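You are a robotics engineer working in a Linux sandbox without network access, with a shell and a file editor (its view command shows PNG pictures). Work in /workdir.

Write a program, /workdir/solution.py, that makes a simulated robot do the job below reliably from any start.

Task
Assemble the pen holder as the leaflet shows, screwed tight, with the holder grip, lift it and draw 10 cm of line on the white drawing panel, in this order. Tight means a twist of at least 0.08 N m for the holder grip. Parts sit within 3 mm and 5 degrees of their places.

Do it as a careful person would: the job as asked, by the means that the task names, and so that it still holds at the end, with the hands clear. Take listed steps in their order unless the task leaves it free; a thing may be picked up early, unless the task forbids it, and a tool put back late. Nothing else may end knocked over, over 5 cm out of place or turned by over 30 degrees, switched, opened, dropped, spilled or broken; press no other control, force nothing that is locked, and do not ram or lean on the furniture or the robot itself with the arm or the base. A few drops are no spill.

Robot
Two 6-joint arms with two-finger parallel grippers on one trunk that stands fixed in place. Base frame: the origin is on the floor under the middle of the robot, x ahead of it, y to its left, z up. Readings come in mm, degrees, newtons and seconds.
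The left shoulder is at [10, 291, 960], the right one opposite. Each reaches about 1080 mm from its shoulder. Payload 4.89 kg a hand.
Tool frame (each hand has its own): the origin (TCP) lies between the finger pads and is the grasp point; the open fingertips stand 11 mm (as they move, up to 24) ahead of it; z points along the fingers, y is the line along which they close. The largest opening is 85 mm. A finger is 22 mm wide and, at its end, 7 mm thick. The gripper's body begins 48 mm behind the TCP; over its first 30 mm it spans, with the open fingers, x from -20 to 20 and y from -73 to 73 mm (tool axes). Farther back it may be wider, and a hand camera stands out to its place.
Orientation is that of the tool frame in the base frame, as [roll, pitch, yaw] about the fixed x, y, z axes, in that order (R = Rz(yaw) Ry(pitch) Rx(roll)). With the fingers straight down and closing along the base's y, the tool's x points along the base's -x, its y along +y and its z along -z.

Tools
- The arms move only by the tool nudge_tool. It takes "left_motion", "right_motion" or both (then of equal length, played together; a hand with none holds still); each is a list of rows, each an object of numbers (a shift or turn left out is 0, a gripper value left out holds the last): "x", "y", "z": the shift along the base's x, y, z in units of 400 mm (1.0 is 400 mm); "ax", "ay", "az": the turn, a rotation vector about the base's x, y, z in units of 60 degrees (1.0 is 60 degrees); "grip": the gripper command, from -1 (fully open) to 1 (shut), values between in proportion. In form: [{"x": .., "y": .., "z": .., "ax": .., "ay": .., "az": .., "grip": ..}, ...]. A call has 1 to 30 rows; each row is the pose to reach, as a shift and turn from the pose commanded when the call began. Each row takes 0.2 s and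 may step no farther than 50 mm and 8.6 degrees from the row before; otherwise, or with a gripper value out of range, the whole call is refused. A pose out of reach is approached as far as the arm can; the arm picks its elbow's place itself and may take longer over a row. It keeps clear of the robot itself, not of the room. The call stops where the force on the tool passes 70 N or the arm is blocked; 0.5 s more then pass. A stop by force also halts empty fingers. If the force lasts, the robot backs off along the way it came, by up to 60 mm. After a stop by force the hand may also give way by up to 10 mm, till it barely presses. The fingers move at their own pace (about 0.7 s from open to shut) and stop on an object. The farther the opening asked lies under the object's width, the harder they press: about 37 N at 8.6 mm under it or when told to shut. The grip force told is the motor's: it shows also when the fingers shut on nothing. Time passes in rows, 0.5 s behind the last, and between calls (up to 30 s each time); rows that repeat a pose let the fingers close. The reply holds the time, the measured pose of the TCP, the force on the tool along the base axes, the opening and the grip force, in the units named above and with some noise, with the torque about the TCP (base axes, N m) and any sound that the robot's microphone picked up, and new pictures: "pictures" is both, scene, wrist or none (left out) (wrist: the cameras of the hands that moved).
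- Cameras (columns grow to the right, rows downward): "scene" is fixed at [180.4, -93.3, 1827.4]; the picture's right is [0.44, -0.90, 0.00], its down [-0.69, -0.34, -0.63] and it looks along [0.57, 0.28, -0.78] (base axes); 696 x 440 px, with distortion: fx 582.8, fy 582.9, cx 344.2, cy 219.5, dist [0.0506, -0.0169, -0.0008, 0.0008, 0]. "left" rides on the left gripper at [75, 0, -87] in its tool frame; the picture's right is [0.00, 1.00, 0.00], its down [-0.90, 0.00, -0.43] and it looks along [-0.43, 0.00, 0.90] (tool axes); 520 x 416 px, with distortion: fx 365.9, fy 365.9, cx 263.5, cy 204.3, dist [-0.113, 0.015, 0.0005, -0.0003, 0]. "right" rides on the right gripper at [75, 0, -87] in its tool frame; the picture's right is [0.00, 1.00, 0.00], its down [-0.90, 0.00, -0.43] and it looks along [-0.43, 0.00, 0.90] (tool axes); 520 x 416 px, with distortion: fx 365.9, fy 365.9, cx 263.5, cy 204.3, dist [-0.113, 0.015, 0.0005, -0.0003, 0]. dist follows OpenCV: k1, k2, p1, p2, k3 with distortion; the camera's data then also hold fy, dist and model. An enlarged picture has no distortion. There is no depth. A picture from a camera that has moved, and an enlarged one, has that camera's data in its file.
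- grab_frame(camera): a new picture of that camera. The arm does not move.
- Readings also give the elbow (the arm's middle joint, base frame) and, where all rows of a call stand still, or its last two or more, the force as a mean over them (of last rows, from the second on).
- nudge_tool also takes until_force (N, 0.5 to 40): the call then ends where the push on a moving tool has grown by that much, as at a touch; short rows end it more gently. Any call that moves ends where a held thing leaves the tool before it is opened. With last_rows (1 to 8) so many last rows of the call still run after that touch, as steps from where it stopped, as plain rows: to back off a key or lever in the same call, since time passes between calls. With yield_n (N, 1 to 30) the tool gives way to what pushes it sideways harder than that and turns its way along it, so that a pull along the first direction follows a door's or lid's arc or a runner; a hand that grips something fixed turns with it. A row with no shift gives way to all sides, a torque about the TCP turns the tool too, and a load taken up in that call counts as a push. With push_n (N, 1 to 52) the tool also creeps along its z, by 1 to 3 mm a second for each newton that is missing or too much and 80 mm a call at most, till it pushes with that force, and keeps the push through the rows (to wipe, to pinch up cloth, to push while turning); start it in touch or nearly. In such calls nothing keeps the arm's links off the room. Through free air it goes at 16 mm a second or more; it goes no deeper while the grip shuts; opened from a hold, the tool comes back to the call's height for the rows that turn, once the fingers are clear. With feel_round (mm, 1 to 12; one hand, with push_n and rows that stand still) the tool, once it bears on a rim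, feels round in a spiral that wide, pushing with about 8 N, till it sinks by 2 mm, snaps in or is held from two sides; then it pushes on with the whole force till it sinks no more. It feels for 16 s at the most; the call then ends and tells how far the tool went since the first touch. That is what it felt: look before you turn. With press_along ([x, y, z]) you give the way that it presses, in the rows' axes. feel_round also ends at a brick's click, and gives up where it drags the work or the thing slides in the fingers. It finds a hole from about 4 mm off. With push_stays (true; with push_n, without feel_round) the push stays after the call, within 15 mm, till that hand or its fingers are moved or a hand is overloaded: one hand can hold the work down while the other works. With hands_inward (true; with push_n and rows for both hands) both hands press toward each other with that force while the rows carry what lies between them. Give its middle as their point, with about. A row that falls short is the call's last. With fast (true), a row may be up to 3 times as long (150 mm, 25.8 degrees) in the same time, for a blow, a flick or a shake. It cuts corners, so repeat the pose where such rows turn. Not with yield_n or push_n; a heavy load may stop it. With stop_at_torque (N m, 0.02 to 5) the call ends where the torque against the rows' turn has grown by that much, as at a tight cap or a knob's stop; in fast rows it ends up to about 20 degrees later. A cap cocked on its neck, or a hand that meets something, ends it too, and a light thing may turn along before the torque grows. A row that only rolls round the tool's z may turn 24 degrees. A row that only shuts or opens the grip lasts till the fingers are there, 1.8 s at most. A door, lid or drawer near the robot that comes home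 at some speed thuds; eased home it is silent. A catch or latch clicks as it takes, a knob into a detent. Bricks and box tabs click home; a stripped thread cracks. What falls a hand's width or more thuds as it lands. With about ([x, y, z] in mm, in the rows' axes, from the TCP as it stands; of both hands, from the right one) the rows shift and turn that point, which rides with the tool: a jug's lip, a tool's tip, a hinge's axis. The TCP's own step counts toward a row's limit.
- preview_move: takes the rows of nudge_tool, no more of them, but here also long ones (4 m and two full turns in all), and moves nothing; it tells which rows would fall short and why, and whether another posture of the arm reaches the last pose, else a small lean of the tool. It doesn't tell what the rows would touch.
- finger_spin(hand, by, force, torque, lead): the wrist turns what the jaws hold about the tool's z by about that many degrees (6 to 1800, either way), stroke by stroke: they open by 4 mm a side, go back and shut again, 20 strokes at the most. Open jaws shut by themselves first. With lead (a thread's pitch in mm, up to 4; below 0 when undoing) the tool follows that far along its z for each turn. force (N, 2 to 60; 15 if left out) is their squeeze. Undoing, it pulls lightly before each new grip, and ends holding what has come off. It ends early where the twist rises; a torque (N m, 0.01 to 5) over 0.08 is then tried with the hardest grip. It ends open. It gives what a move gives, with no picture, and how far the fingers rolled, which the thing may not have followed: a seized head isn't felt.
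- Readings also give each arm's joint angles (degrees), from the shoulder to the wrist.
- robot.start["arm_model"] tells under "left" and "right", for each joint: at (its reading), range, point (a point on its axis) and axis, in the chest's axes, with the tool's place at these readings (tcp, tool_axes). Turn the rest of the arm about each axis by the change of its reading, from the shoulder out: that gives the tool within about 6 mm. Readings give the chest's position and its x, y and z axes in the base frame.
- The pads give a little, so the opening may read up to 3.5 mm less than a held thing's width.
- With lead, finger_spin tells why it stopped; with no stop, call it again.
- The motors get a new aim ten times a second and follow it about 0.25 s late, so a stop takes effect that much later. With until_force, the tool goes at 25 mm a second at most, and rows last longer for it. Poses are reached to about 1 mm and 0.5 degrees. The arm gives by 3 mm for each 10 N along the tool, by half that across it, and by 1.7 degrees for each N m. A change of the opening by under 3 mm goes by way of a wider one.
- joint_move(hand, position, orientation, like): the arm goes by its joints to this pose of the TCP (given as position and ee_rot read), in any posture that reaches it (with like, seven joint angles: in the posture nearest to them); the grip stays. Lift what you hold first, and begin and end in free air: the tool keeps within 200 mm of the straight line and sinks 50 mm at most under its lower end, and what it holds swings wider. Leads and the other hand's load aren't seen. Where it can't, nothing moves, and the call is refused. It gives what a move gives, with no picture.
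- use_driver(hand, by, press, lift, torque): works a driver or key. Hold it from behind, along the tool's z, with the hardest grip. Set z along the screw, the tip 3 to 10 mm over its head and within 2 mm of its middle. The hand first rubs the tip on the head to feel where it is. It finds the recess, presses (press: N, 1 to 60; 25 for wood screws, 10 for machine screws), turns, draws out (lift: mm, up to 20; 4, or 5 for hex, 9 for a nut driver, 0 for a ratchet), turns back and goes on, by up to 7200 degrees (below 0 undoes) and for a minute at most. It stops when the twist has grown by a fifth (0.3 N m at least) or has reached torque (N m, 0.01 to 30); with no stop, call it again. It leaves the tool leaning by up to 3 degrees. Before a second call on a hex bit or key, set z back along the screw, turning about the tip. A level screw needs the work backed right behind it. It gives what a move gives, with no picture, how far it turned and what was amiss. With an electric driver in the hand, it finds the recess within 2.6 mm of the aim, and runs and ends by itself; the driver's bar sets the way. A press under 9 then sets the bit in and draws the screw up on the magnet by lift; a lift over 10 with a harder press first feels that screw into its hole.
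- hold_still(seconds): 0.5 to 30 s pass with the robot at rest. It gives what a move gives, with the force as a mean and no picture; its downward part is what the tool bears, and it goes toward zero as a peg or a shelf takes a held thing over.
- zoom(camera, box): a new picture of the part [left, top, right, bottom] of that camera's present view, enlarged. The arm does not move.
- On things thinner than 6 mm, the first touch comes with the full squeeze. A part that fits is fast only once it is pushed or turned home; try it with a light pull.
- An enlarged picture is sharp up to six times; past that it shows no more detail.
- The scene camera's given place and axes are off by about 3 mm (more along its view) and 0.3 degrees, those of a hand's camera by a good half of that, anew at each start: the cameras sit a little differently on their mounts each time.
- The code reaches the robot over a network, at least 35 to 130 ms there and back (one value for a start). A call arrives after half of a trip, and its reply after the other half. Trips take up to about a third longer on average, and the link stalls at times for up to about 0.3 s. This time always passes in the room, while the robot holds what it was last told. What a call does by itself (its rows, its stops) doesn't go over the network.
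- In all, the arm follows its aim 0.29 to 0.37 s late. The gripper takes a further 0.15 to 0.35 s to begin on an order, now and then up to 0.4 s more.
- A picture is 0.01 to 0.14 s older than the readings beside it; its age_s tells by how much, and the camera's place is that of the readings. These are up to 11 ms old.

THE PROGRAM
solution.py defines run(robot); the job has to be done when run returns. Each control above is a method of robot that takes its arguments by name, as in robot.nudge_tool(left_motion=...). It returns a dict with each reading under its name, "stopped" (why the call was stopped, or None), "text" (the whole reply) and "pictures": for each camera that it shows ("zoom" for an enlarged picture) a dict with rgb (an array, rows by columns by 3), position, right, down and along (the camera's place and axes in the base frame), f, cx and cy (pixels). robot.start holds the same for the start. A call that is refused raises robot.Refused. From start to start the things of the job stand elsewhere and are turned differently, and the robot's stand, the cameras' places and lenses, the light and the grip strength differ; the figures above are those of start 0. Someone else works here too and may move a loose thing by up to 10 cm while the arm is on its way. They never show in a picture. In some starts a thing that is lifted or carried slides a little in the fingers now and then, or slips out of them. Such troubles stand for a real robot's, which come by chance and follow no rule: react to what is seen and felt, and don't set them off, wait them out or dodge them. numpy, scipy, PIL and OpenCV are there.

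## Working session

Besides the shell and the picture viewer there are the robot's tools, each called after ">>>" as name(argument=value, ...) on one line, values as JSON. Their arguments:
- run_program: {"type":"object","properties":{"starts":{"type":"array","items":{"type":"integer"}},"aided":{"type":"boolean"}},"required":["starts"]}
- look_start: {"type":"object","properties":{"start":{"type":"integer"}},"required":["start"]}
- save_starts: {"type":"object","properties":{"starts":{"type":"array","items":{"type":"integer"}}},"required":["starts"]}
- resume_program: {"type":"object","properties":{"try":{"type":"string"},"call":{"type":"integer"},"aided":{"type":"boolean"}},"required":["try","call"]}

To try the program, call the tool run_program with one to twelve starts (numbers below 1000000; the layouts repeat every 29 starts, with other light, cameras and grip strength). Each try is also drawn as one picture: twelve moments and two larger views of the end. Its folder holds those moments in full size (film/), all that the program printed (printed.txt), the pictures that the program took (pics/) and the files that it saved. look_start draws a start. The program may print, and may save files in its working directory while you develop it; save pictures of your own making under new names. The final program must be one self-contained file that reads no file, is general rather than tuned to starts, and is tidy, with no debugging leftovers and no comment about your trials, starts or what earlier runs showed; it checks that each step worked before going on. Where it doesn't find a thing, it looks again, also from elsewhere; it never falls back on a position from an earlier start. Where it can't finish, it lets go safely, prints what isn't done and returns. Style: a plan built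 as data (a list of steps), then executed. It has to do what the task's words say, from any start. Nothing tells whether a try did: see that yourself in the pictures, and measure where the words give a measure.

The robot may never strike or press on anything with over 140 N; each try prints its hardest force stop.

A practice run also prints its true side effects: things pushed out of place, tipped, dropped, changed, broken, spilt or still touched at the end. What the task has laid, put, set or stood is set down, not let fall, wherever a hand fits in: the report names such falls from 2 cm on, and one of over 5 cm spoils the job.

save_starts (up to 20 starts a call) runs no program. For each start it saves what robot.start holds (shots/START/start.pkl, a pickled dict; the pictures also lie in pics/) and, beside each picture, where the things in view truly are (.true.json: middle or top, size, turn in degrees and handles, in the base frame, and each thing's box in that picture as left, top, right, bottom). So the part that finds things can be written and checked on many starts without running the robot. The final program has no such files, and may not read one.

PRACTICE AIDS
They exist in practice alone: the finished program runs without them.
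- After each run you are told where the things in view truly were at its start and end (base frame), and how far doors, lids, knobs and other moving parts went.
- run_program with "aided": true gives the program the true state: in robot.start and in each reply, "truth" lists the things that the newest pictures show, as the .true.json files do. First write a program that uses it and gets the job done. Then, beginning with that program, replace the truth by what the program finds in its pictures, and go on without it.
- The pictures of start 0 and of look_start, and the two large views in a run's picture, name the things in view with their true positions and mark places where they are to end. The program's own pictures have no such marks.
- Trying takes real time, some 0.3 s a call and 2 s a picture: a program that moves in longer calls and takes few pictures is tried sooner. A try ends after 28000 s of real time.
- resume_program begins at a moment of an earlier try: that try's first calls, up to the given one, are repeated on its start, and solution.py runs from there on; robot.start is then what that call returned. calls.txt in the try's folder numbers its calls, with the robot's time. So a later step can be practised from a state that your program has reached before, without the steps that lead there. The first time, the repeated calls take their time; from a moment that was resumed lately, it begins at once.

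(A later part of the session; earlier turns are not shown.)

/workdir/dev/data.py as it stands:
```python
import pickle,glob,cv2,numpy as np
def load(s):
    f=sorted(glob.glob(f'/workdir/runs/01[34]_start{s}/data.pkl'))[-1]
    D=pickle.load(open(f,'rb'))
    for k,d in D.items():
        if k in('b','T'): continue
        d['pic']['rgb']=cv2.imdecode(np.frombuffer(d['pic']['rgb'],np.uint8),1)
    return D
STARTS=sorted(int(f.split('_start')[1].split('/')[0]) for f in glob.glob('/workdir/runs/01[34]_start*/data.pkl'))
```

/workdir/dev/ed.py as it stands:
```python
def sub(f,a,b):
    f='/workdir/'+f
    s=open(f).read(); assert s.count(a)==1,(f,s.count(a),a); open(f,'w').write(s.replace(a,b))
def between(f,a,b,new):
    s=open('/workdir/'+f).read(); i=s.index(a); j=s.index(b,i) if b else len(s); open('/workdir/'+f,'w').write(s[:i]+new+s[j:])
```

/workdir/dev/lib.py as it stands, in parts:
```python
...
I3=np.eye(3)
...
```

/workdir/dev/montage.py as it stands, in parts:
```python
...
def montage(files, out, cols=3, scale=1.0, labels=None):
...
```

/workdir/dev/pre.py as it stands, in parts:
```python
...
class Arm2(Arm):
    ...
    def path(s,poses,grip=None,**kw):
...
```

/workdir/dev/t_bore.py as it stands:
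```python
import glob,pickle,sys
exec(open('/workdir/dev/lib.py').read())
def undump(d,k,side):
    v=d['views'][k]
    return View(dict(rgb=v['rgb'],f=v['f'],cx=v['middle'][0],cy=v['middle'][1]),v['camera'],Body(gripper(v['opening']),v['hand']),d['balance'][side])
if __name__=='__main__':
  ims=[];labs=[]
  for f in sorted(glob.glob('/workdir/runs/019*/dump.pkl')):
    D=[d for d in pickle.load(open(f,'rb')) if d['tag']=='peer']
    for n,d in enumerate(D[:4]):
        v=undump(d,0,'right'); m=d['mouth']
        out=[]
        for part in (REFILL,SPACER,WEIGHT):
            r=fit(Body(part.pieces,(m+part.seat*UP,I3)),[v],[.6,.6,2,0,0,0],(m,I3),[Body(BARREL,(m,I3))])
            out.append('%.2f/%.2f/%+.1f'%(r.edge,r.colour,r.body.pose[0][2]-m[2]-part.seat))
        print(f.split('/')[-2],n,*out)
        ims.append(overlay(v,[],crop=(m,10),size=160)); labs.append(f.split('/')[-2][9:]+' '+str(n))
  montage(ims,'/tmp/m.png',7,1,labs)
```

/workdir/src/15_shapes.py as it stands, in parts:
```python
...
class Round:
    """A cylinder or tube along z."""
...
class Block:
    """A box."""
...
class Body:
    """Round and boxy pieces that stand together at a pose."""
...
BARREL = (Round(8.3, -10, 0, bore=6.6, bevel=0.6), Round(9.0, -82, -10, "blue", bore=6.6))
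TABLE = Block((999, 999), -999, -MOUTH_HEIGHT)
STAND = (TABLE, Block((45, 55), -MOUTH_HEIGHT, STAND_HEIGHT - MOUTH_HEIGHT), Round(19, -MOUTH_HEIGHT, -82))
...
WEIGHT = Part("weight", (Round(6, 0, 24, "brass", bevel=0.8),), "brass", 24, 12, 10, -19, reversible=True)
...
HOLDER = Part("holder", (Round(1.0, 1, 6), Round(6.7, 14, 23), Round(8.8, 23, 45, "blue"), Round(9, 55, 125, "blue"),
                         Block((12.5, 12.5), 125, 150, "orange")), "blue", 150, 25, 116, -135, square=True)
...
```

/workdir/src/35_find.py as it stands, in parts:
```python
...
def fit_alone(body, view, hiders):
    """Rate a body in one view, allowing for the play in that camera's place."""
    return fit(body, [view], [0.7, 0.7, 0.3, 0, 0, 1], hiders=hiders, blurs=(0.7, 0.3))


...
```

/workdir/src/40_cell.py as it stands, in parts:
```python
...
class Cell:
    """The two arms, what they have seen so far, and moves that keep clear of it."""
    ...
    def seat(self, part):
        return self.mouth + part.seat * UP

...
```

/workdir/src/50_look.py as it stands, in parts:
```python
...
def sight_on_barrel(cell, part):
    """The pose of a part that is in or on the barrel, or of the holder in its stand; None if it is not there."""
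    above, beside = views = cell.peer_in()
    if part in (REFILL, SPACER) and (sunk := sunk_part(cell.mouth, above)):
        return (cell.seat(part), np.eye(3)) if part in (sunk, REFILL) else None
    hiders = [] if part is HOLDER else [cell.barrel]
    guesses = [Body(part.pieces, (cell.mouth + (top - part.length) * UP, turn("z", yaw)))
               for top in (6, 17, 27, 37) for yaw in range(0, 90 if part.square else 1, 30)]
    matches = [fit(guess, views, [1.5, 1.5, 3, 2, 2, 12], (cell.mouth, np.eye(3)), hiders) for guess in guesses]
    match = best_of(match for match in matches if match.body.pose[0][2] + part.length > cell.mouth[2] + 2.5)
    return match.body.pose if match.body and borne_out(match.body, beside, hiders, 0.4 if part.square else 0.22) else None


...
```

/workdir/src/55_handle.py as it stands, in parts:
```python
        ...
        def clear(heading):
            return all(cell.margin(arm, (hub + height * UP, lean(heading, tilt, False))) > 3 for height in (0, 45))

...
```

>>> run_program(starts=[44,45,46,47,48,49,50,51], aided=true)

```text
start 44: the program ran to its end; ended at 754 s after 388 calls; force stops 0; side effects: none; picture: runs/028_start44/film.png
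truly, at the start (base frame, mm): felt refill middle [680.0, -161.0, 955.0], turned -85.0 degrees; spacer middle [686.0, -225.0, 910.0], turned -85.0 degrees; brass weight middle [590.0, -161.0, 914.0], turned -40.0 degrees; holder grip middle [622.0, -231.0, 914.0], turned -85.0 degrees; white drawing panel middle [748.0, 218.0, 884.0], turned -90.0 degrees; holder barrel middle [690.0, -20.0, 975.0], turned -90.0 degrees; pen cap middle [680.0, -323.0, 893.0], turned -70.0 degrees; pen holder parts board middle [651.0, -196.0, 912.0], turned -85.0 degrees; ruler middle [622.0, -428.0, 882.0], turned -88.0 degrees; assembly stand middle [690.0, -20.0, 917.0], turned -90.0 degrees
truly, at the end (base frame, mm): felt refill middle [690.0, -20.0, 951.0], turned 10.0 degrees; holder grip middle [690.0, -20.0, 1039.0], turned -49.0 degrees; white drawing panel middle [748.0, 218.0, 884.0], turned -90.0 degrees; wavy contour stand middle [669.0, 446.0, 1019.0], turned -135.0 degrees; wavy front clamp lever middle [640.0, 415.0, 894.0], turned to -0.0 degrees (shut 0.0, open 90.0)
truly, parts that move: wavy front clamp lever turns from 0 (shut) to 90 (open) degrees: -0 at the start, -0 to -0 on the way, -0 at the end; wavy rear clamp lever turns from 0 (shut) to 90 (open) degrees: -0 at the start, -0 to -0 on the way, -0 at the end; wand switch slides from 0 (shut) to 8 (open) mm: 0 at the start, 0 to 0 on the way, 0 at the end; spiral front clamp lever turns from 0 (shut) to 90 (open) degrees: -0 at the start, -0 to -0 on the way, -0 at the end; pen drawer slides from 0 (shut) to 400 (open) mm: 0 at the start, 0 to 0 on the way, 0 at the end
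{'grip': [(1, 0.97)], 'holder': [(2, 0.41)]}
Mishap: forced drop.
Mishap: forced drop.
The line measures 124 mm.
All done.

start 45: the program ran to its end; ended at 1063 s after 528 calls; force stops 0; side effects: none; picture: runs/028_start45/film.png
truly, at the start (base frame, mm): felt refill middle [789.0, 2.0, 955.0], turned -74.0 degrees; spacer middle [679.0, -12.0, 886.0], turned -27.0 degrees; brass weight middle [820.0, -27.0, 914.0], turned 83.0 degrees; holder grip middle [745.0, -76.0, 914.0], turned -74.0 degrees; white drawing panel middle [898.0, 368.0, 884.0], turned -90.0 degrees
truly, at the end (base frame, mm): felt refill middle [840.0, 130.0, 951.0], turned 124.0 degrees; brass weight middle [840.0, 130.0, 1029.0], turned -78.0 degrees; holder grip middle [840.0, 130.0, 1039.0], turned -135.0 degrees; white drawing panel middle [898.0, 368.0, 884.0], turned -90.0 degrees
truly, parts that move: wavy front clamp lever turns from 0 (shut) to 90 (open) degrees: -0 at the start, -0 to -0 on the way, -0 at the end; main switch turns from 0 (shut) to 90 (open) degrees: 90 at the start, 90 to 90 on the way, 90 at the end; wavy rear clamp lever turns from 0 (shut) to 90 (open) degrees: -0 at the start, -0 to -0 on the way, -0 at the end; light knob turns from 0 (shut) to 90 (open) degrees: 90 at the start, 90 to 90 on the way, 90 at the end; wand switch slides from 0 (shut) to 8 (open) mm: 0 at the start, 0 to 0 on the way, 0 at the end; reset button slides from 0 (shut) to 4 (open) mm: -0 at the start, -0 to -0 on the way, -0 at the end; emergency stop slides from 0 (shut) to 8 (open) mm: 0 at the start, 0 to 0 on the way, 0 at the end; spiral front clamp lever turns from 0 (shut) to 90 (open) degrees: -0 at the start, -0 to -0 on the way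, -0 at the end
{'refill': [(1, 0.09)], 'holder': [(2, 0.21)]}
Mishap: forced drop.
Mishap: the barrel and the parts board are not to be seen.
Mishap: the barrel and the parts board are not to be seen.
Mishap: forced drop.
The line measures 126 mm.
All done.

start 46: the program ran to its end; ended at 637 s after 287 calls; force stops 0; side effects: none; picture: runs/028_start46/film.png
truly, at the start (base frame, mm): felt refill middle [643.0, -35.0, 955.0], turned -92.0 degrees; spacer middle [641.0, -99.0, 910.0], turned -92.0 degrees; brass weight middle [630.0, -60.0, 914.0], turned -7.0 degrees; holder grip middle [567.0, -79.0, 917.0], turned -78.0 degrees; white drawing panel middle [748.0, 367.0, 884.0], turned -90.0 degrees; holder barrel middle [690.0, 130.0, 975.0], turned -90.0 degrees; pen holder parts board middle [610.0, -66.0, 912.0], turned -92.0 degrees; ruler middle [622.0, -278.0, 882.0], turned -88.0 degrees; pen cap middle [680.0, -173.0, 893.0], turned -70.0 degrees; assembly stand middle [690.0, 130.0, 917.0], turned -90.0 degrees
truly, at the end (base frame, mm): spacer middle [690.0, 129.0, 1009.0], turned 115.0 degrees; brass weight middle [690.0, 129.0, 1029.0], turned 71.0 degrees; holder grip middle [690.0, 130.0, 1039.0], turned -39.0 degrees; white drawing panel middle [748.0, 367.0, 884.0], turned -90.0 degrees; ruler middle [622.0, -278.0, 882.0], turned -88.0 degrees; holder barrel middle [690.0, 130.0, 975.0], turned 0.0 degrees
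truly, parts that move: wavy front clamp lever turns from 0 (shut) to 90 (open) degrees: -0 at the start, -0 to -0 on the way, -0 at the end; wand switch slides from 0 (shut) to 8 (open) mm: 0 at the start, 0 to 0 on the way, 0 at the end; spiral front clamp lever turns from 0 (shut) to 90 (open) degrees: -0 at the start, -0 to -0 on the way, -0 at the end; wavy rear clamp lever turns from 0 (shut) to 90 (open) degrees: -0 at the start, -0 to -0 on the way, -0 at the end; spiral rear clamp lever turns from 0 (shut) to 90 (open) degrees: -0 at the start, -0 to -0 on the way, -0 at the end; pen drawer slides from 0 (shut) to 400 (open) mm: 0 at the start, 0 to 0 on the way, 0 at the end
{'spacer': [(1, 0.49)], 'holder': [(2, 0.11)]}
Mishap: forced drop.
Mishap: forced drop.
The line measures 125 mm.
All done.

start 47: the program ran to its end; ended at 907 s after 399 calls; force stops 0; side effects: none; picture: runs/028_start47/film.png
truly, at the start (base frame, mm): felt refill middle [746.0, -68.0, 955.0], turned -69.0 degrees; spacer middle [769.0, -128.0, 910.0], turned -69.0 degrees; brass weight middle [751.0, -96.0, 914.0], turned -123.0 degrees; holder grip middle [679.0, -102.0, 917.0], turned 52.0 degrees; white drawing panel middle [798.0, 318.0, 884.0], turned -90.0 degrees; holder barrel middle [740.0, 80.0, 975.0], turned -90.0 degrees; assembly stand middle [740.0, 80.0, 917.0], turned -90.0 degrees
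truly, at the end (base frame, mm): holder grip middle [744.0, 81.0, 1039.0], turned 51.0 degrees; white drawing panel middle [798.0, 318.0, 884.0], turned -90.0 degrees
truly, parts that move: wavy front clamp lever turns from 0 (shut) to 90 (open) degrees: -0 at the start, -0 to -0 on the way, -0 at the end; wavy rear clamp lever turns from 0 (shut) to 90 (open) degrees: -0 at the start, -0 to -0 on the way, -0 at the end; wand switch slides from 0 (shut) to 8 (open) mm: 0 at the start, 0 to 0 on the way, 0 at the end; emergency stop slides from 0 (shut) to 8 (open) mm: 0 at the start, 0 to 0 on the way, 0 at the end; spiral front clamp lever turns from 0 (shut) to 90 (open) degrees: -0 at the start, -0 to -0 on the way, -0 at the end
{'weight': [(1, 0.9)], 'holder': [(1, 0.02)]}
Mishap: forced drop.
Mishap: the fingers met something beside the weight.
Mishap: the fingers met something beside the weight.
Mishap: the fingers met something beside the weight.
Mishap: the fingers did not get hold of the weight.
Mishap: forced drop.
The line measures 124 mm.
All done.

start 48: the program ran to its end; ended at 676 s after 340 calls; force stops 0; side effects: none; picture: runs/028_start48/film.png
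truly, at the start (base frame, mm): felt refill middle [792.0, -146.0, 955.0], turned -93.0 degrees; spacer middle [789.0, -210.0, 910.0], turned -93.0 degrees; brass weight middle [714.0, -116.0, 914.0], turned -118.0 degrees; holder grip middle [725.0, -207.0, 914.0], turned -93.0 degrees; white drawing panel middle [848.0, 218.0, 884.0], turned -90.0 degrees
truly, at the end (base frame, mm): felt refill middle [790.0, -20.0, 951.0], turned 62.0 degrees; brass weight middle [790.0, -20.0, 1029.0], turned -41.0 degrees; holder grip middle [790.0, -20.0, 1039.0], turned -51.0 degrees; white drawing panel middle [848.0, 218.0, 884.0], turned -90.0 degrees
truly, parts that move: wavy front clamp lever turns from 0 (shut) to 90 (open) degrees: -0 at the start, -0 to -0 on the way, -0 at the end; wavy rear clamp lever turns from 0 (shut) to 90 (open) degrees: -0 at the start, -0 to -0 on the way, -0 at the end; spiral front clamp lever turns from 0 (shut) to 90 (open) degrees: -0 at the start, -0 to -0 on the way, -0 at the end; wand switch slides from 0 (shut) to 8 (open) mm: 0 at the start, 0 to 0 on the way, 0 at the end; light knob turns from 0 (shut) to 90 (open) degrees: 90 at the start, 90 to 90 on the way, 90 at the end; main switch turns from 0 (shut) to 90 (open) degrees: 90 at the start, 90 to 90 on the way, 90 at the end; pen drawer slides from 0 (shut) to 400 (open) mm: 0 at the start, 0 to 0 on the way, 0 at the end
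{'spacer': [(1, 0.33)], 'holder': [(2, 0.45)]}
Mishap: forced drop.
Mishap: forced drop.
The line measures 124 mm.
All done.

start 49: the program ran to its end; ended at 668 s after 312 calls; force stops 0; side effects: none; picture: runs/028_start49/film.png
truly, at the start (base frame, mm): felt refill middle [734.0, 63.0, 955.0], turned -52.0 degrees; spacer middle [774.0, 12.0, 910.0], turned -52.0 degrees; brass weight middle [684.0, 24.0, 914.0], turned -52.0 degrees; holder grip middle [718.0, -49.0, 917.0], turned -79.0 degrees; white drawing panel middle [848.0, 418.0, 884.0], turned -90.0 degrees
truly, at the end (base frame, mm): felt refill middle [790.0, 180.0, 951.0], turned -124.0 degrees; spacer middle [790.0, 180.0, 1009.0], turned -104.0 degrees; brass weight middle [790.0, 180.0, 1029.0], turned -146.0 degrees; holder grip middle [790.0, 180.0, 1039.0], turned -41.0 degrees; white drawing panel middle [848.0, 417.0, 884.0], turned -90.0 degrees
truly, parts that move: wavy front clamp lever turns from 0 (shut) to 90 (open) degrees: -0 at the start, -0 to -0 on the way, -0 at the end; main switch turns from 0 (shut) to 90 (open) degrees: 90 at the start, 90 to 90 on the way, 90 at the end; light knob turns from 0 (shut) to 90 (open) degrees: 90 at the start, 90 to 90 on the way, 90 at the end; wand switch slides from 0 (shut) to 8 (open) mm: 0 at the start, 0 to 0 on the way, 0 at the end; emergency stop slides from 0 (shut) to 8 (open) mm: 0 at the start, 0 to 0 on the way, 0 at the end; wavy rear clamp lever turns from 0 (shut) to 90 (open) degrees: -0 at the start, -0 to -0 on the way, -0 at the end; spiral front clamp lever turns from 0 (shut) to 90 (open) degrees: -0 at the start, -0 to -0 on the way, -0 at the end; spiral rear clamp lever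 turns from 0 (shut) to 90 (open) degrees: -0 at the start, -0 to -0 on the way, -0 at the end
{'refill': [(1, 0.02)], 'holder': [(1, 0.76)]}
Mishap: forced drop.
Mishap: forced drop.
The line measures 125 mm.
All done.

start 50: the program ran to its end; ended at 722 s after 333 calls; force stops 0; side effects: none; picture: runs/028_start50/film.png
truly, at the start (base frame, mm): felt refill middle [772.0, 63.0, 955.0], turned -59.0 degrees; spacer middle [805.0, 9.0, 910.0], turned -59.0 degrees; brass weight middle [716.0, 3.0, 914.0], turned 123.0 degrees; holder grip middle [750.0, -24.0, 914.0], turned -59.0 degrees; white drawing panel middle [798.0, 417.0, 884.0], turned -90.0 degrees; ruler middle [672.0, -228.0, 882.0], turned -88.0 degrees
truly, at the end (base frame, mm): felt refill middle [740.0, 180.0, 951.0], turned -56.0 degrees; spacer middle [740.0, 180.0, 1009.0], turned -28.0 degrees; brass weight middle [740.0, 180.0, 1029.0], turned 84.0 degrees; holder grip middle [750.0, -24.0, 914.0], turned -59.0 degrees; white drawing panel middle [798.0, 417.0, 884.0], turned -90.0 degrees
truly, parts that move: wavy front clamp lever turns from 0 (shut) to 90 (open) degrees: -0 at the start, -0 to -0 on the way, -0 at the end; main switch turns from 0 (shut) to 90 (open) degrees: 90 at the start, 90 to 90 on the way, 90 at the end; wand switch slides from 0 (shut) to 8 (open) mm: 0 at the start, 0 to 0 on the way, 0 at the end; light knob turns from 0 (shut) to 90 (open) degrees: 90 at the start, 90 to 90 on the way, 90 at the end; wavy rear clamp lever turns from 0 (shut) to 90 (open) degrees: -0 at the start, -0 to -0 on the way, -0 at the end; pen drawer slides from 0 (shut) to 400 (open) mm: 0 at the start, 0 to 0 on the way, 0 at the end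; spiral front clamp lever turns from 0 (shut) to 90 (open) degrees: -0 at the start, -0 to -0 on the way, -0 at the end; spiral rear clamp lever turns from 0 (shut) to 90 (open) degrees: -0 at the start, -0 to -0 on the way, -0 at the end
{'weight': [(1, 0.52)], 'holder': [(2, 0.76)]}
Mishap: forced drop.
Mishap: the weight is not in its place.
Mishap: the fingers did not get hold of the weight.
Mishap: the right arm did not get through: stopped in row 11 (right hand): the arm was blocked; the commanded pose is now the measured one.
Mishap: the fingers did not get hold of the weight.
Mishap: the fingers did not get hold of the weight.
Mishap: the fingers did not get hold of the weight.
Mishap: the fingers did not get hold of the weight.
Mishap: the fingers did not get hold of the weight.
Mishap: the fingers did not get hold of the weight.
Stopped: 10 attempts failed. Not done: put the weight into the barrel; set the grip on the barrel; screw the grip tight; lift the holder and draw the line; leave the holder in its stand; take the hands away.

start 51: the program ran to its end; ended at 737 s after 359 calls; force stops 0; side effects: none; picture: runs/028_start51/film.png
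truly, at the start (base frame, mm): felt refill middle [815.0, -134.0, 955.0], turned -107.0 degrees; spacer middle [797.0, -195.0, 910.0], turned -107.0 degrees; brass weight middle [811.0, -171.0, 914.0], turned 22.0 degrees; holder grip middle [726.0, -162.0, 917.0], turned -162.0 degrees; white drawing panel middle [848.0, 267.0, 884.0], turned -90.0 degrees; ruler middle [722.0, -378.0, 882.0], turned -88.0 degrees; pen cap middle [780.0, -273.0, 893.0], turned -70.0 degrees; pen holder parts board middle [775.0, -155.0, 912.0], turned -107.0 degrees
truly, at the end (base frame, mm): felt refill middle [790.0, 30.0, 951.0], turned 100.0 degrees; brass weight middle [790.0, 30.0, 1029.0], turned -128.0 degrees; holder grip middle [790.0, 30.0, 1039.0], turned 131.0 degrees; white drawing panel middle [848.0, 267.0, 884.0], turned -90.0 degrees
truly, parts that move: wavy front clamp lever turns from 0 (shut) to 90 (open) degrees: -0 at the start, -0 to -0 on the way, -0 at the end; wavy rear clamp lever turns from 0 (shut) to 90 (open) degrees: -0 at the start, -0 to -0 on the way, -0 at the end; spiral front clamp lever turns from 0 (shut) to 90 (open) degrees: -0 at the start, -0 to -0 on the way, -0 at the end; wand switch slides from 0 (shut) to 8 (open) mm: 0 at the start, 0 to 0 on the way, 0 at the end; light knob turns from 0 (shut) to 90 (open) degrees: 90 at the start, 90 to 90 on the way, 90 at the end; main switch turns from 0 (shut) to 90 (open) degrees: 90 at the start, 90 to 90 on the way, 90 at the end; emergency stop slides from 0 (shut) to 8 (open) mm: 0 at the start, 0 to 0 on the way, 0 at the end; spiral rear clamp lever turns from 0 (shut) to 90 (open) degrees: -0 at the start, -0 to -0 on the way, -0 at the end
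{'grip': [(1, 0.15)], 'holder': [(2, 0.29)]}
Mishap: forced drop.
Mishap: forced drop.
The line measures 125 mm.
All done.
```

```bash
cd /workdir; awk '/FORCED DROP/{f=1} f' runs/028_start50/log.txt | grep -v "settled\|board" | cut -c1-250 | head -70
```

```text
204 FORCED DROP weight [722.27, 75.92, 1080.92]
208   grip 0 0.0
208 RAISE forced drop
220 park both
229   fit sight_on_barrel e 0.27 c 0.0 moved [0.11, -0.34, -0.06] tilt 1.9
229 seated weight None true ([579.0, 284.0, 886.0], 90)
245 find_part grip [([750.0, -24.0, 914.0], 0, 0.85, 0.9), ([709.0, 173.0, 908.0], 0, 0.25, 0.32), ([707.0, 191.0, 908.0], 0, 0.18, 0.33), ([708.0, 183.0, 908.0], 0, 0.13, 0.33)]
245 find_part weight []
251 find_part grip [([750.0, -25.0, 914.0], 0, 0.84, 0.92), ([708.0, 185.0, 908.0], 0, 0.19, 0.32), ([711.0, 176.0, 908.0], 0, 0.19, 0.31), ([708.0, 179.0, 908.0], 0, 0.17, 0.32)]
251 find_part weight []
257 find_part grip [([750.0, -24.0, 914.0], 0, 0.85, 0.89), ([769.0, -24.0, 914.0], 0, 0.12, 0.31)]
257 find_part weight []
264 find_part grip [([750.0, -24.0, 914.0], 0, 0.8, 0.92)]
264 find_part weight []
269 find_part weight [([579.0, 285.0, 885.0], 90, 0.61, 0.77), ([579.0, 285.0, 886.0], 90, 0.61, 0.77), ([579.0, 285.0, 886.0], 90, 0.61, 0.77), ([584.0, 279.0, 892.0], 0, 0.24, 0.71)]
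269   fit confirm e 0.68 c 0.84 moved [-0.1, -0.03, -0.01] tilt 90.0
273   fit oblique e 0.68 c 0.84 moved [-0.06, -0.07, -0.04] tilt 90.0
273   fit oblique e 0.71 c 0.78 moved [0.1, 0.13, -0.01] tilt 90.0
273 located weight [578.97, 284.43, 885.82] axis [-0.63, 0.78, 0.0] true ([579.0, 284.0, 886.0], 90)
273 grasp weight right cost 41.54 at [589.8, 270.93, 906.13] z [-0.44, 0.55, -0.71] tilt 45.0 True heading 51.41 margin 31.15 open 21.0
273   route right _dropping gap 116.82 margin -6.07 at goal 31.15
281   fit pick_up e 0.73 c 0.78 moved [-0.38, 0.09, 0.0] tilt 90.0
288   follow right True None short by [0.11, 0.3, 0.06] F [-0.6, -0.6, 0.1] T [-0.01, 0.03, -0.02] w 20.7 {'until_force': 6}
290   grip 0 11.5
295   route right _dropping gap -42.1 margin -42.1 at goal 43.35
298   route right _dropping gap 159.24 margin -4.45 at goal 127.64
304 park both
313   fit sight_mouth e 0.82 c 0.67 moved [0.08, 0.11, 0.85] tilt 0.0
313   fit sight_mouth e 0.75 c 0.2 moved [-0.03, -0.05, 0.0] tilt 0.0
313   fit sight_mouth e 0.86 c 0.89 moved [0.06, 0.07, 0.03] tilt 0.0
313 mouth True [739.97, 179.65, 1036.46]
313   hold fits [0.75, 0.75, 0.75, 0.75, 0.75, 0.75]
313 hold weight foot [721.53, 156.24, 1047.78] centre [720.36, 154.87, 1059.64] tilt 8.65 true ([720.0, 155.0, 1059.0], 8)
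316   fit sight_mouth e 0.87 c 0.74 moved [0.25, 0.14, -0.6] tilt 0.0
316   fit sight_mouth e 0.85 c 0.38 moved [-0.01, -0.02, 0.0] tilt 0.0
316   fit sight_mouth e 0.86 c 0.88 moved [0.09, -0.02, 0.59] tilt 0.0
316 mouth True [740.2, 179.77, 1035.86]
316   hold fits [0.73, 0.61, 0.73, 0.74, 0.73, 0.73]
316 hold weight foot [719.5, 154.64, 1047.72] centre [719.53, 154.71, 1059.72] tilt 0.37 true ([719.0, 155.0, 1060.0], 1)
320   follow right True None short by [0.24, -0.08, 0.4] F [0.2, 0.6, -0.3] T [0.0, 0.03, -0.02] w 11.5 {'until_force': 5}
326   fit sight_on_barrel e 0.11 c 0.41 moved [0.11, 0.05, -0.06] tilt 0.43
326 seated weight None true ([740.0, 180.0, 1029.0], 0)
326 RAISE the weight is not in its place
336 park both
345   fit sight_on_barrel e 0.39 c 0.39 moved [0.42, -0.46, -0.06] tilt 2.3
345 seated weight (np.float64(7.8), np.float64(2.3), np.float64(19.6)) true ([740.0, 180.0, 1029.0], 0)
345 grasp weight right cost 9.7 at [730.92, 169.02, 1059.72] z [0.43, 0.53, -0.73] tilt 45.0 True heading 51.41 margin 31.04 open 21.0
349   fit pick_up e 0.86 c 0.78 moved [-0.27, -0.52, 0.0] tilt 2.3
355   follow right True None short by [0.41, -0.05, 0.04] F [-0.5, 0.6, -0.2] T [-0.02, 0.01, 0.0] w 20.5 {'until_force': 6}
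357   grip 0 0.1
357 RAISE the fingers did not get hold of the weight
371 park both
380   fit sight_on_barrel e 0.28 c 0.35 moved [0.47, -0.43, -0.1] tilt 2.12
380 seated weight None true ([740.0, 180.0, 1029.0], 0)
388 find_part weight []
392 find_part weight []
405 find_part grip [([750.0, -24.0, 914.0], 0, 0.78, 0.89), ([750.0, -24.0, 914.0], 0, 0.77, 0.89), ([758.0, -37.0, 914.0], 0, 0.26, 0.53), ([765.0, -24.0, 914.0], 0, 0.05, 0.43)]
405 find_part weight []
412 find_part weight []
416 find_part weight []
429 find_part weight []
435 find_part grip [([750.0, -25.0, 914.0], 0, 0.8, 0.91)]
435 find_part weight []
442 find_part weight []
448 find_part grip [([750.0, -24.0, 914.0], 0, 0.81, 0.9), ([750.0, -24.0, 915.0], 0, 0.81, 0.89)]
448 find_part weight []
453   follow right False None short by [-32.09, 16.08, -13.14] F [-0.4, -0.1, 0.5] T [0.02, -0.05, 0.03] w 85.3 {}
464 park both
473 find_part weight []
486 find_part weight []
```

```bash
cd /workdir; cat dev/t_seat.py; cat dev/montage.py; ls runs/028_start50 | grep ov_ | tr '\n' ' '; grep -n "blocked" -B8 runs/028_start50/log.txt | cut -c1-240 | head -40
```

```text
exec(open('/workdir/dev/t_bore.py').read().split("if __name__")[0])
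import types
pat=sys.argv[1]
_b=borne_out
def borne_out(body,view,hiders,edge):
    m=fit(body, [view], [0.5, 0.5, 0.3, 0, 0, 1], hiders=hiders, blurs=(0.5, 0.25)); print('   side %.2f %.2f'%(m.edge,m.colour),end=''); return _b(body,view,hiders,edge)
for f in sorted(glob.glob(f'/workdir/runs/{pat}/dump.pkl')):
    for d in [d for d in pickle.load(open(f,'rb')) if d['tag']=='peer']:
        T={t['name']:t for t in d['truth'] or []}
        if 'holder grip' in T and T['holder grip']['centre'][2]>1000: continue
        vs=[undump(d,0,'right'),undump(d,1,'left')]
        c=Cell.__new__(Cell); c.barrel=Body(BARREL,(d['mouth'],I3)); c.peer_in=lambda:vs
        o,i=np.median(vs[0].sample("rgb", c.mouth + np.array([ring(4.3, -25), ring(1.0, -25)])), 1)
        top=[n for n,t in T.items() if np.hypot(*(np.array(t['centre'])-d['mouth'])[:2])<5 and 'barrel' not in n and 'stand' not in n]
        print(f.split('/')[-2],top,'ratio %.2f bright %.2f'%(o[1]/i[1],o.max()/vs[0].rgb.max()),end='')
        p=sight_on_barrel(c,WEIGHT); print(' weight',p and round(p[0][2]-c.seat(WEIGHT)[2],1))
import sys, cv2, numpy as np
def montage(files, out, cols=3, scale=1.0, labels=None):
    ims=[cv2.imread(f) if isinstance(f,str) else f for f in files]
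    ims=[cv2.resize(i,None,fx=scale,fy=scale,interpolation=cv2.INTER_AREA if scale<1 else cv2.INTER_CUBIC) for i in ims]
    h=max(i.shape[0] for i in ims); w=max(i.shape[1] for i in ims)
    rows=(len(ims)+cols-1)//cols
    M=np.zeros((rows*h,cols*w,3),np.uint8)
    for k,i in enumerate(ims):
        r,c=divmod(k,cols); M[r*h:r*h+i.shape[0],c*w:c*w+i.shape[1]]=i
        lab=labels[k] if labels else (files[k].split('/')[-1] if isinstance(files[k],str) else str(k))
        cv2.putText(M,str(lab),(c*w+4,r*h+16),cv2.FONT_HERSHEY_SIMPLEX,0.5,(0,0,255),1,cv2.LINE_AA)
    cv2.imwrite(out,M)
if __name__=='__main__':
    montage(sys.argv[4:],sys.argv[1],int(sys.argv[2]),float(sys.argv[3]))
ov_01_confirm.jpg ov_02_oblique.jpg ov_03_oblique.jpg ov_04_pick_up.jpg ov_05_hold.jpg ov_06_confirm.jpg ov_07_oblique.jpg ov_08_oblique.jpg ov_09_pick_up.jpg ov_10_hold.jpg ov_11_confirm.jpg ov_12_oblique.jpg ov_13_oblique.jpg ov_14_pick_up.jpg ov_15_sight_on_barrel.jpg ov_16_confirm.jpg ov_17_oblique.jpg ov_18_oblique.jpg ov_19_pick_up.jpg ov_20_hold.jpg ov_21_hold.jpg ov_22_sight_on_barrel.jpg ov_23_sight_on_barrel.jpg ov_24_pick_up.jpg ov_25_sight_on_barrel.jpg ov_26_sight_on_barrel.jpg ov_27_pick_up.jpg ov_28_sight_on_barrel.jpg ov_29_pick_up.jpg ov_30_sight_on_barrel.jpg ov_31_pick_up.jpg ov_32_sight_on_barrel.jpg ov_33_pick_up.jpg ov_34_sight_on_barrel.jpg ov_35_pick_up.jpg ov_36_sight_on_barrel.jpg ov_37_pick_up.jpg 147-453   follow right False None short by [-32.09, 16.08, -13.14] F [-0.4, -0.1, 0.5] T [0.02, -0.05, 0.03] w 85.3 {}
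148-464 park both
149-473 find_part weight []
150-486 find_part weight []
151-491 find_part weight []
152-494   route right _dropping gap 303.88 margin -1.29 at goal 42.96
153-498 find_part weight []
154-498   route right _dropping gap 461.41 margin -70.12 at goal 5.72
155:502   follow right False stopped in row 11 (right hand): the arm was blocked; the commanded pose is now the measured one short by [154.06, -38.94, -21.83] F [0.3, 0.2, 0.7] T [0.02, 0.04, -0.02] w 85.3 {}
156:502 RAISE the right arm did not get through: stopped in row 11 (right hand): the arm was blocked; the commanded pose is now the measured one
```

```bash
cd /workdir; cat dev/t_bore.py | head -20; cat dev/lib.py | head -40; cat > /tmp/m.py <<'EOF'
import pickle,sys,numpy as np,cv2
sys.path.insert(0,'/workdir/dev')
from montage import montage
D=[d for d in pickle.load(open('/workdir/runs/028_start50/dump.pkl','rb')) if d['tag']=='peer']
print(len(D))
ims=[v['rgb'][...,::-1].copy() for d in D[4:7] for v in d['views']]
montage(ims,'/tmp/m1.png',2,0.9)
EOF
python3 /tmp/m.py; python3 dev/montage.py /tmp/m2.png 3 0.8 runs/028_start50/ov_2[2345]*.jpg
```

```text
import glob,pickle,sys
exec(open('/workdir/dev/lib.py').read())
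def undump(d,k,side):
    v=d['views'][k]
    return View(dict(rgb=v['rgb'],f=v['f'],cx=v['middle'][0],cy=v['middle'][1]),v['camera'],Body(gripper(v['opening']),v['hand']),d['balance'][side])
if __name__=='__main__':
  ims=[];labs=[]
  for f in sorted(glob.glob('/workdir/runs/019*/dump.pkl')):
    D=[d for d in pickle.load(open(f,'rb')) if d['tag']=='peer']
    for n,d in enumerate(D[:4]):
        v=undump(d,0,'right'); m=d['mouth']
        out=[]
        for part in (REFILL,SPACER,WEIGHT):
            r=fit(Body(part.pieces,(m+part.seat*UP,I3)),[v],[.6,.6,2,0,0,0],(m,I3),[Body(BARREL,(m,I3))])
            out.append('%.2f/%.2f/%+.1f'%(r.edge,r.colour,r.body.pose[0][2]-m[2]-part.seat))
        print(f.split('/')[-2],n,*out)
        ims.append(overlay(v,[],crop=(m,10),size=160)); labs.append(f.split('/')[-2][9:]+' '+str(n))
  montage(ims,'/tmp/m.png',7,1,labs)
import glob,sys
sys.path.insert(0,'/workdir/dev')
exec(''.join(open(f).read() for f in sorted(glob.glob('/workdir/src/*.py'))))
from data import load,STARTS
from montage import montage
def mkview(d,mount=None,balance=(1,1,1)):
    mount=mount or (CAMERA_AT,CAMERA_AXES)
    return View(d['pic'],compose(d['pose'],mount),Body(gripper(d['w']),d['pose']),balance)
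def overlay(view,bodies,hiders=(),crop=None,size=None,img=None):
    im=np.ascontiguousarray((view.rgb if img is None else img)[...,::-1].astype(np.uint8)); k=1; o=np.zeros(2)
    if crop is not None:
        c,r=crop; o=view.pixels(c)-r*view.scale(c); k=size/(2*r*view.scale(c))
        im=cv2.warpAffine(im,np.array([[k,0,-k*o[0]],[0,k,-k*o[1]]]),(size,size),flags=cv2.INTER_CUBIC)
    for b in bodies:
        for v,pts,n,l in Outline(b,[view],hiders).edges:
            for q in (view.pixels(b.pose[0]+pts@b.pose[1].T)-o)*k:
                cv2.circle(im,tuple(int(round(x*16)) for x in q),16,(0,255,0),-1,cv2.LINE_AA,4)
    return im
I3=np.eye(3)
NOHAND=Body((Block((1,1),-500,-499),),(np.zeros(3),I3))
_mc={}
def mounts(s,D):
    import os,pickle
    f=f'/tmp/mount{s}.pkl'
    if not os.path.exists(f):
        out={}
        for side in ('left','right'):
            v=View(D['survey_'+side]['pic'],(CAMERA_AT,CAMERA_AXES),NOHAND,(1,1,1))
            m=fit(Body(OPEN_PADS,(np.zeros(3),I3)),[v],[2,2,3,.1,.1,.1],pivot=(CAMERA_AT,I3))
            px=v.rgb.reshape(-1,3); px=px[(px.max(1)<245)&(px.min(1)>40)]
            g=np.exp(-np.median(np.log(px/px[:,1:2]),0))
            out[side]=(compose(inverse(m.body.pose),(CAMERA_AT,CAMERA_AXES)),g)
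        pickle.dump(out,open(f,'wb'))
    return pickle.load(open(f,'rb'))
def views(s):
    D=load(s); M=mounts(s,D)
    return D,{k:mkview(d,*M[d['side']]) for k,d in D.items() if k not in('b','T')}
NAMES={'refill':REFILL,'spacer':SPACER,'weight':WEIGHT,'grip':GRIP}
13
```

View /tmp/m1.png

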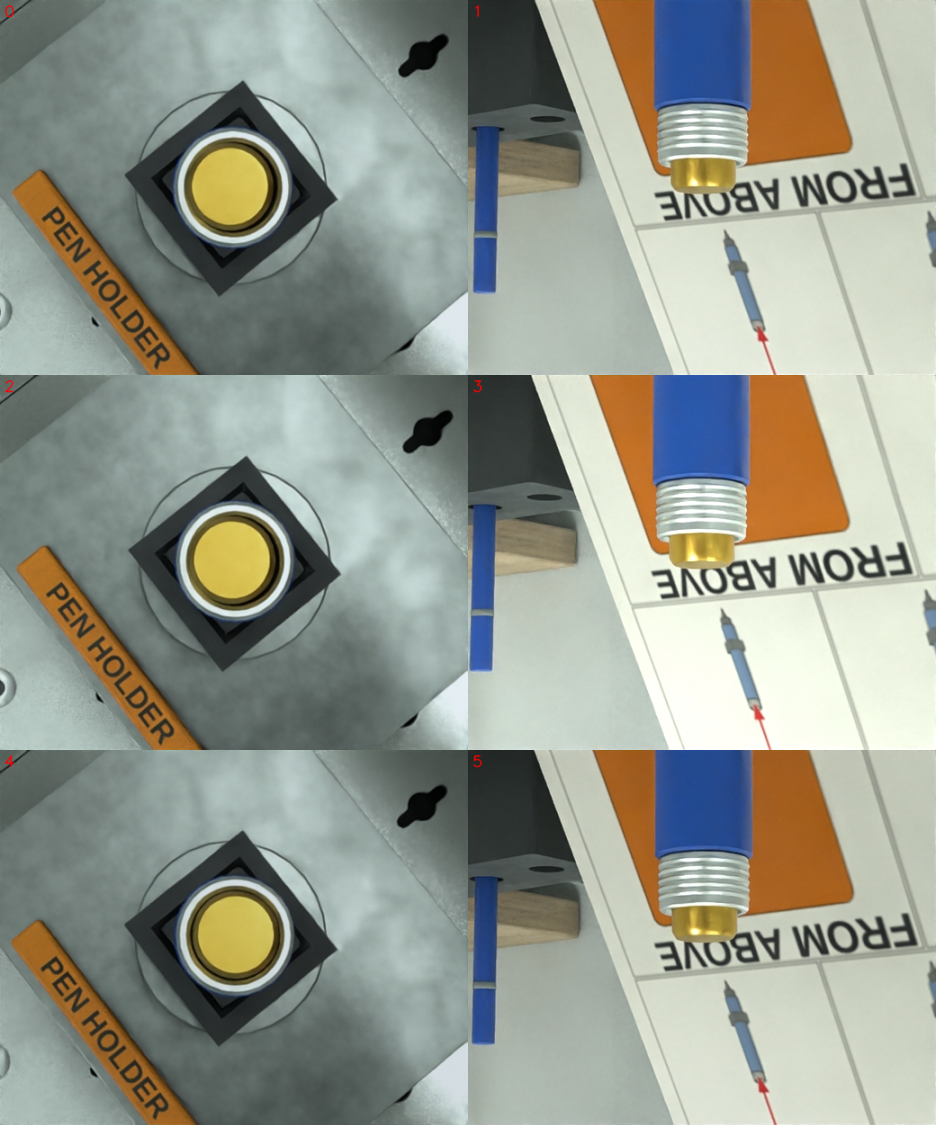

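View /tmp/m2.png

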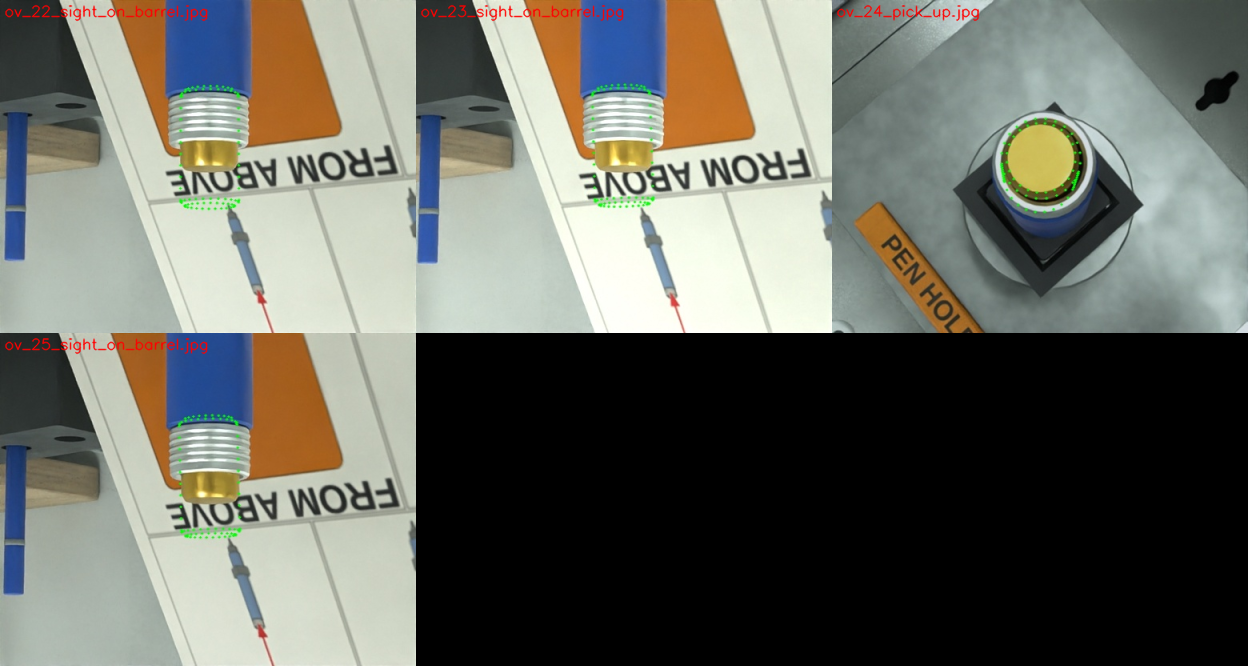

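```bash
cd /workdir; cat > /tmp/e.py <<'EOF'
import sys; sys.path.insert(0,'/workdir/dev')
from ed import *
sub('src/50_look.py','hiders = [] if part is HOLDER else [cell.barrel]','hiders = [] if part is HOLDER else [Body(FULL_BARREL, cell.barrel.pose)]')
sub('src/15_shapes.py','''TABLE = Block(''','''FULL_BARREL = (Round(8.3, -82, 0),)
TABLE = Block(''')
EOF
python3 /tmp/e.py; cat > dev/t_seat.py <<'EOF'
exec(open('/workdir/dev/t_bore.py').read().split("if __name__")[0])
pat=sys.argv[1]
_b=borne_out; S=[]
def borne_out(body,view,hiders,edge):
    m=fit_alone(body, view, hiders); S.append('%.2f/%.2f'%(m.edge,m.colour)); return _b(body,view,hiders,edge)
for f in sorted(glob.glob(f'/workdir/runs/{pat}/dump.pkl')):
    out=[]
    for d in [d for d in pickle.load(open(f,'rb')) if d['tag']=='peer']:
        T={t['name']:t for t in d['truth'] or []}
        on=lambda n: n in T and np.hypot(*(np.array(T[n]['centre'])-d['mouth'])[:2])<5
        if on('holder grip') or 'spacer' in d['waiting'] or 'grip' not in d['waiting']: continue
        vs=[undump(d,0,'right'),undump(d,1,'left')]
        c=Cell.__new__(Cell); c.barrel=Body(BARREL,(d['mouth'],I3)); c.peer_in=lambda:vs
        S.clear(); p=sight_on_barrel(c,WEIGHT)
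        out.append(f"[{'IN' if on('brass weight') else 'out'} {p and round(p[0][2]-c.seat(WEIGHT)[2],1)} {' '.join(S)}]")
    print(f.split('/')[-2],*out,flush=True)
EOF
(python3 dev/t_seat.py '02[1246]*' > /tmp/s1.txt &  python3 dev/t_seat.py '02[78]*' > /tmp/s2.txt; wait); cat /tmp/s1.txt /tmp/s2.txt
```

```text
021_start0 [IN 0.9 0.36/0.55]
021_start1 [IN 0.3 0.50/0.77]
021_start10 [IN 0.5 0.47/0.70]
021_start16 [IN 1.3 0.40/0.55]
021_start2 [IN -0.0 0.47/0.66]
021_start27 [IN 1.2 0.41/0.77]
021_start3 [IN 2.2 0.37/0.70]
021_start4 [IN 2.4 0.50/0.72]
021_start5 [IN 2.9 0.43/0.71]
021_start6 [IN 0.9 0.41/0.59]
021_start8 [IN 0.2 0.49/0.78]
021_start9 [IN 1.0 0.39/0.55]
022_start10 [IN 1.0 0.41/0.77]
022_start16 [IN 1.1 0.38/0.63]
022_start27 [IN 0.7 0.45/0.63]
022_start4 [IN 2.5 0.46/0.71]
024_start69 [IN 1.3 0.43/0.71]
024_start70 [IN 0.3 0.43/0.54] [IN 0.2 0.47/0.72]
024_start71 [IN 0.5 0.50/0.56]
024_start72 [IN 0.4 0.50/0.77]
024_start75 [IN 0.5 0.42/0.72]
024_start76 [IN -0.0 0.46/0.64]
024_start78 [IN 0.7 0.42/0.67]
024_start80 [IN 1.2 0.46/0.72]
024_start81 [IN 1.1 0.44/0.73]
026_start65 [IN -0.0 0.50/0.61]
026_start69 [IN 3.2 0.32/0.67]
026_start73 [IN 1.5 0.42/0.72]
026_start77 [IN 0.7 0.41/0.70]
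026_start79 [IN 0.5 0.36/0.71]
026_start82 [IN 1.1 0.39/0.49]
026_start83 [IN 0.6 0.47/0.55]
026_start84 [IN 0.6 0.48/0.68]
026_start86 [IN 1.3 0.43/0.76]
027_start40 [out None 0.15/0.00] [IN 0.6 0.52/0.66]
027_start41 [IN 0.0 0.50/0.68]
027_start42 [IN 1.2 0.41/0.53] [IN 0.5 0.48/0.64]
027_start43 [IN 0.5 0.46/0.49]
028_start44 [IN 0.8 0.41/0.58] [IN 1.0 0.41/0.70]
028_start45 [IN 0.6 0.40/0.71] [out None 0.32/0.00] [out None 0.34/0.00]
028_start46 [IN 0.6 0.43/0.70]
028_start47 [out None 0.18/0.00] [out None 0.18/0.00] [out None 0.18/0.00] [out None 0.16/0.00] [out None 0.30/0.00] [IN 1.2 0.45/0.74]
028_start48 [IN 0.8 0.35/0.68]
028_start49 [IN 1.1 0.44/0.72]
028_start50 [out None 0.40/0.00] [IN None 0.16/0.38] [IN 0.6 0.28/0.65] [IN 0.2 0.30/0.63] [IN 0.7 0.34/0.63] [IN 0.2 0.30/0.63] [IN None 0.31/0.35] [IN 0.4 0.32/0.66] [IN 7.7 0.35/0.40] [IN 7.8 0.35/0.41]
028_start51 [IN -0.1 0.47/0.69] [IN 1.0 0.40/0.72]
```

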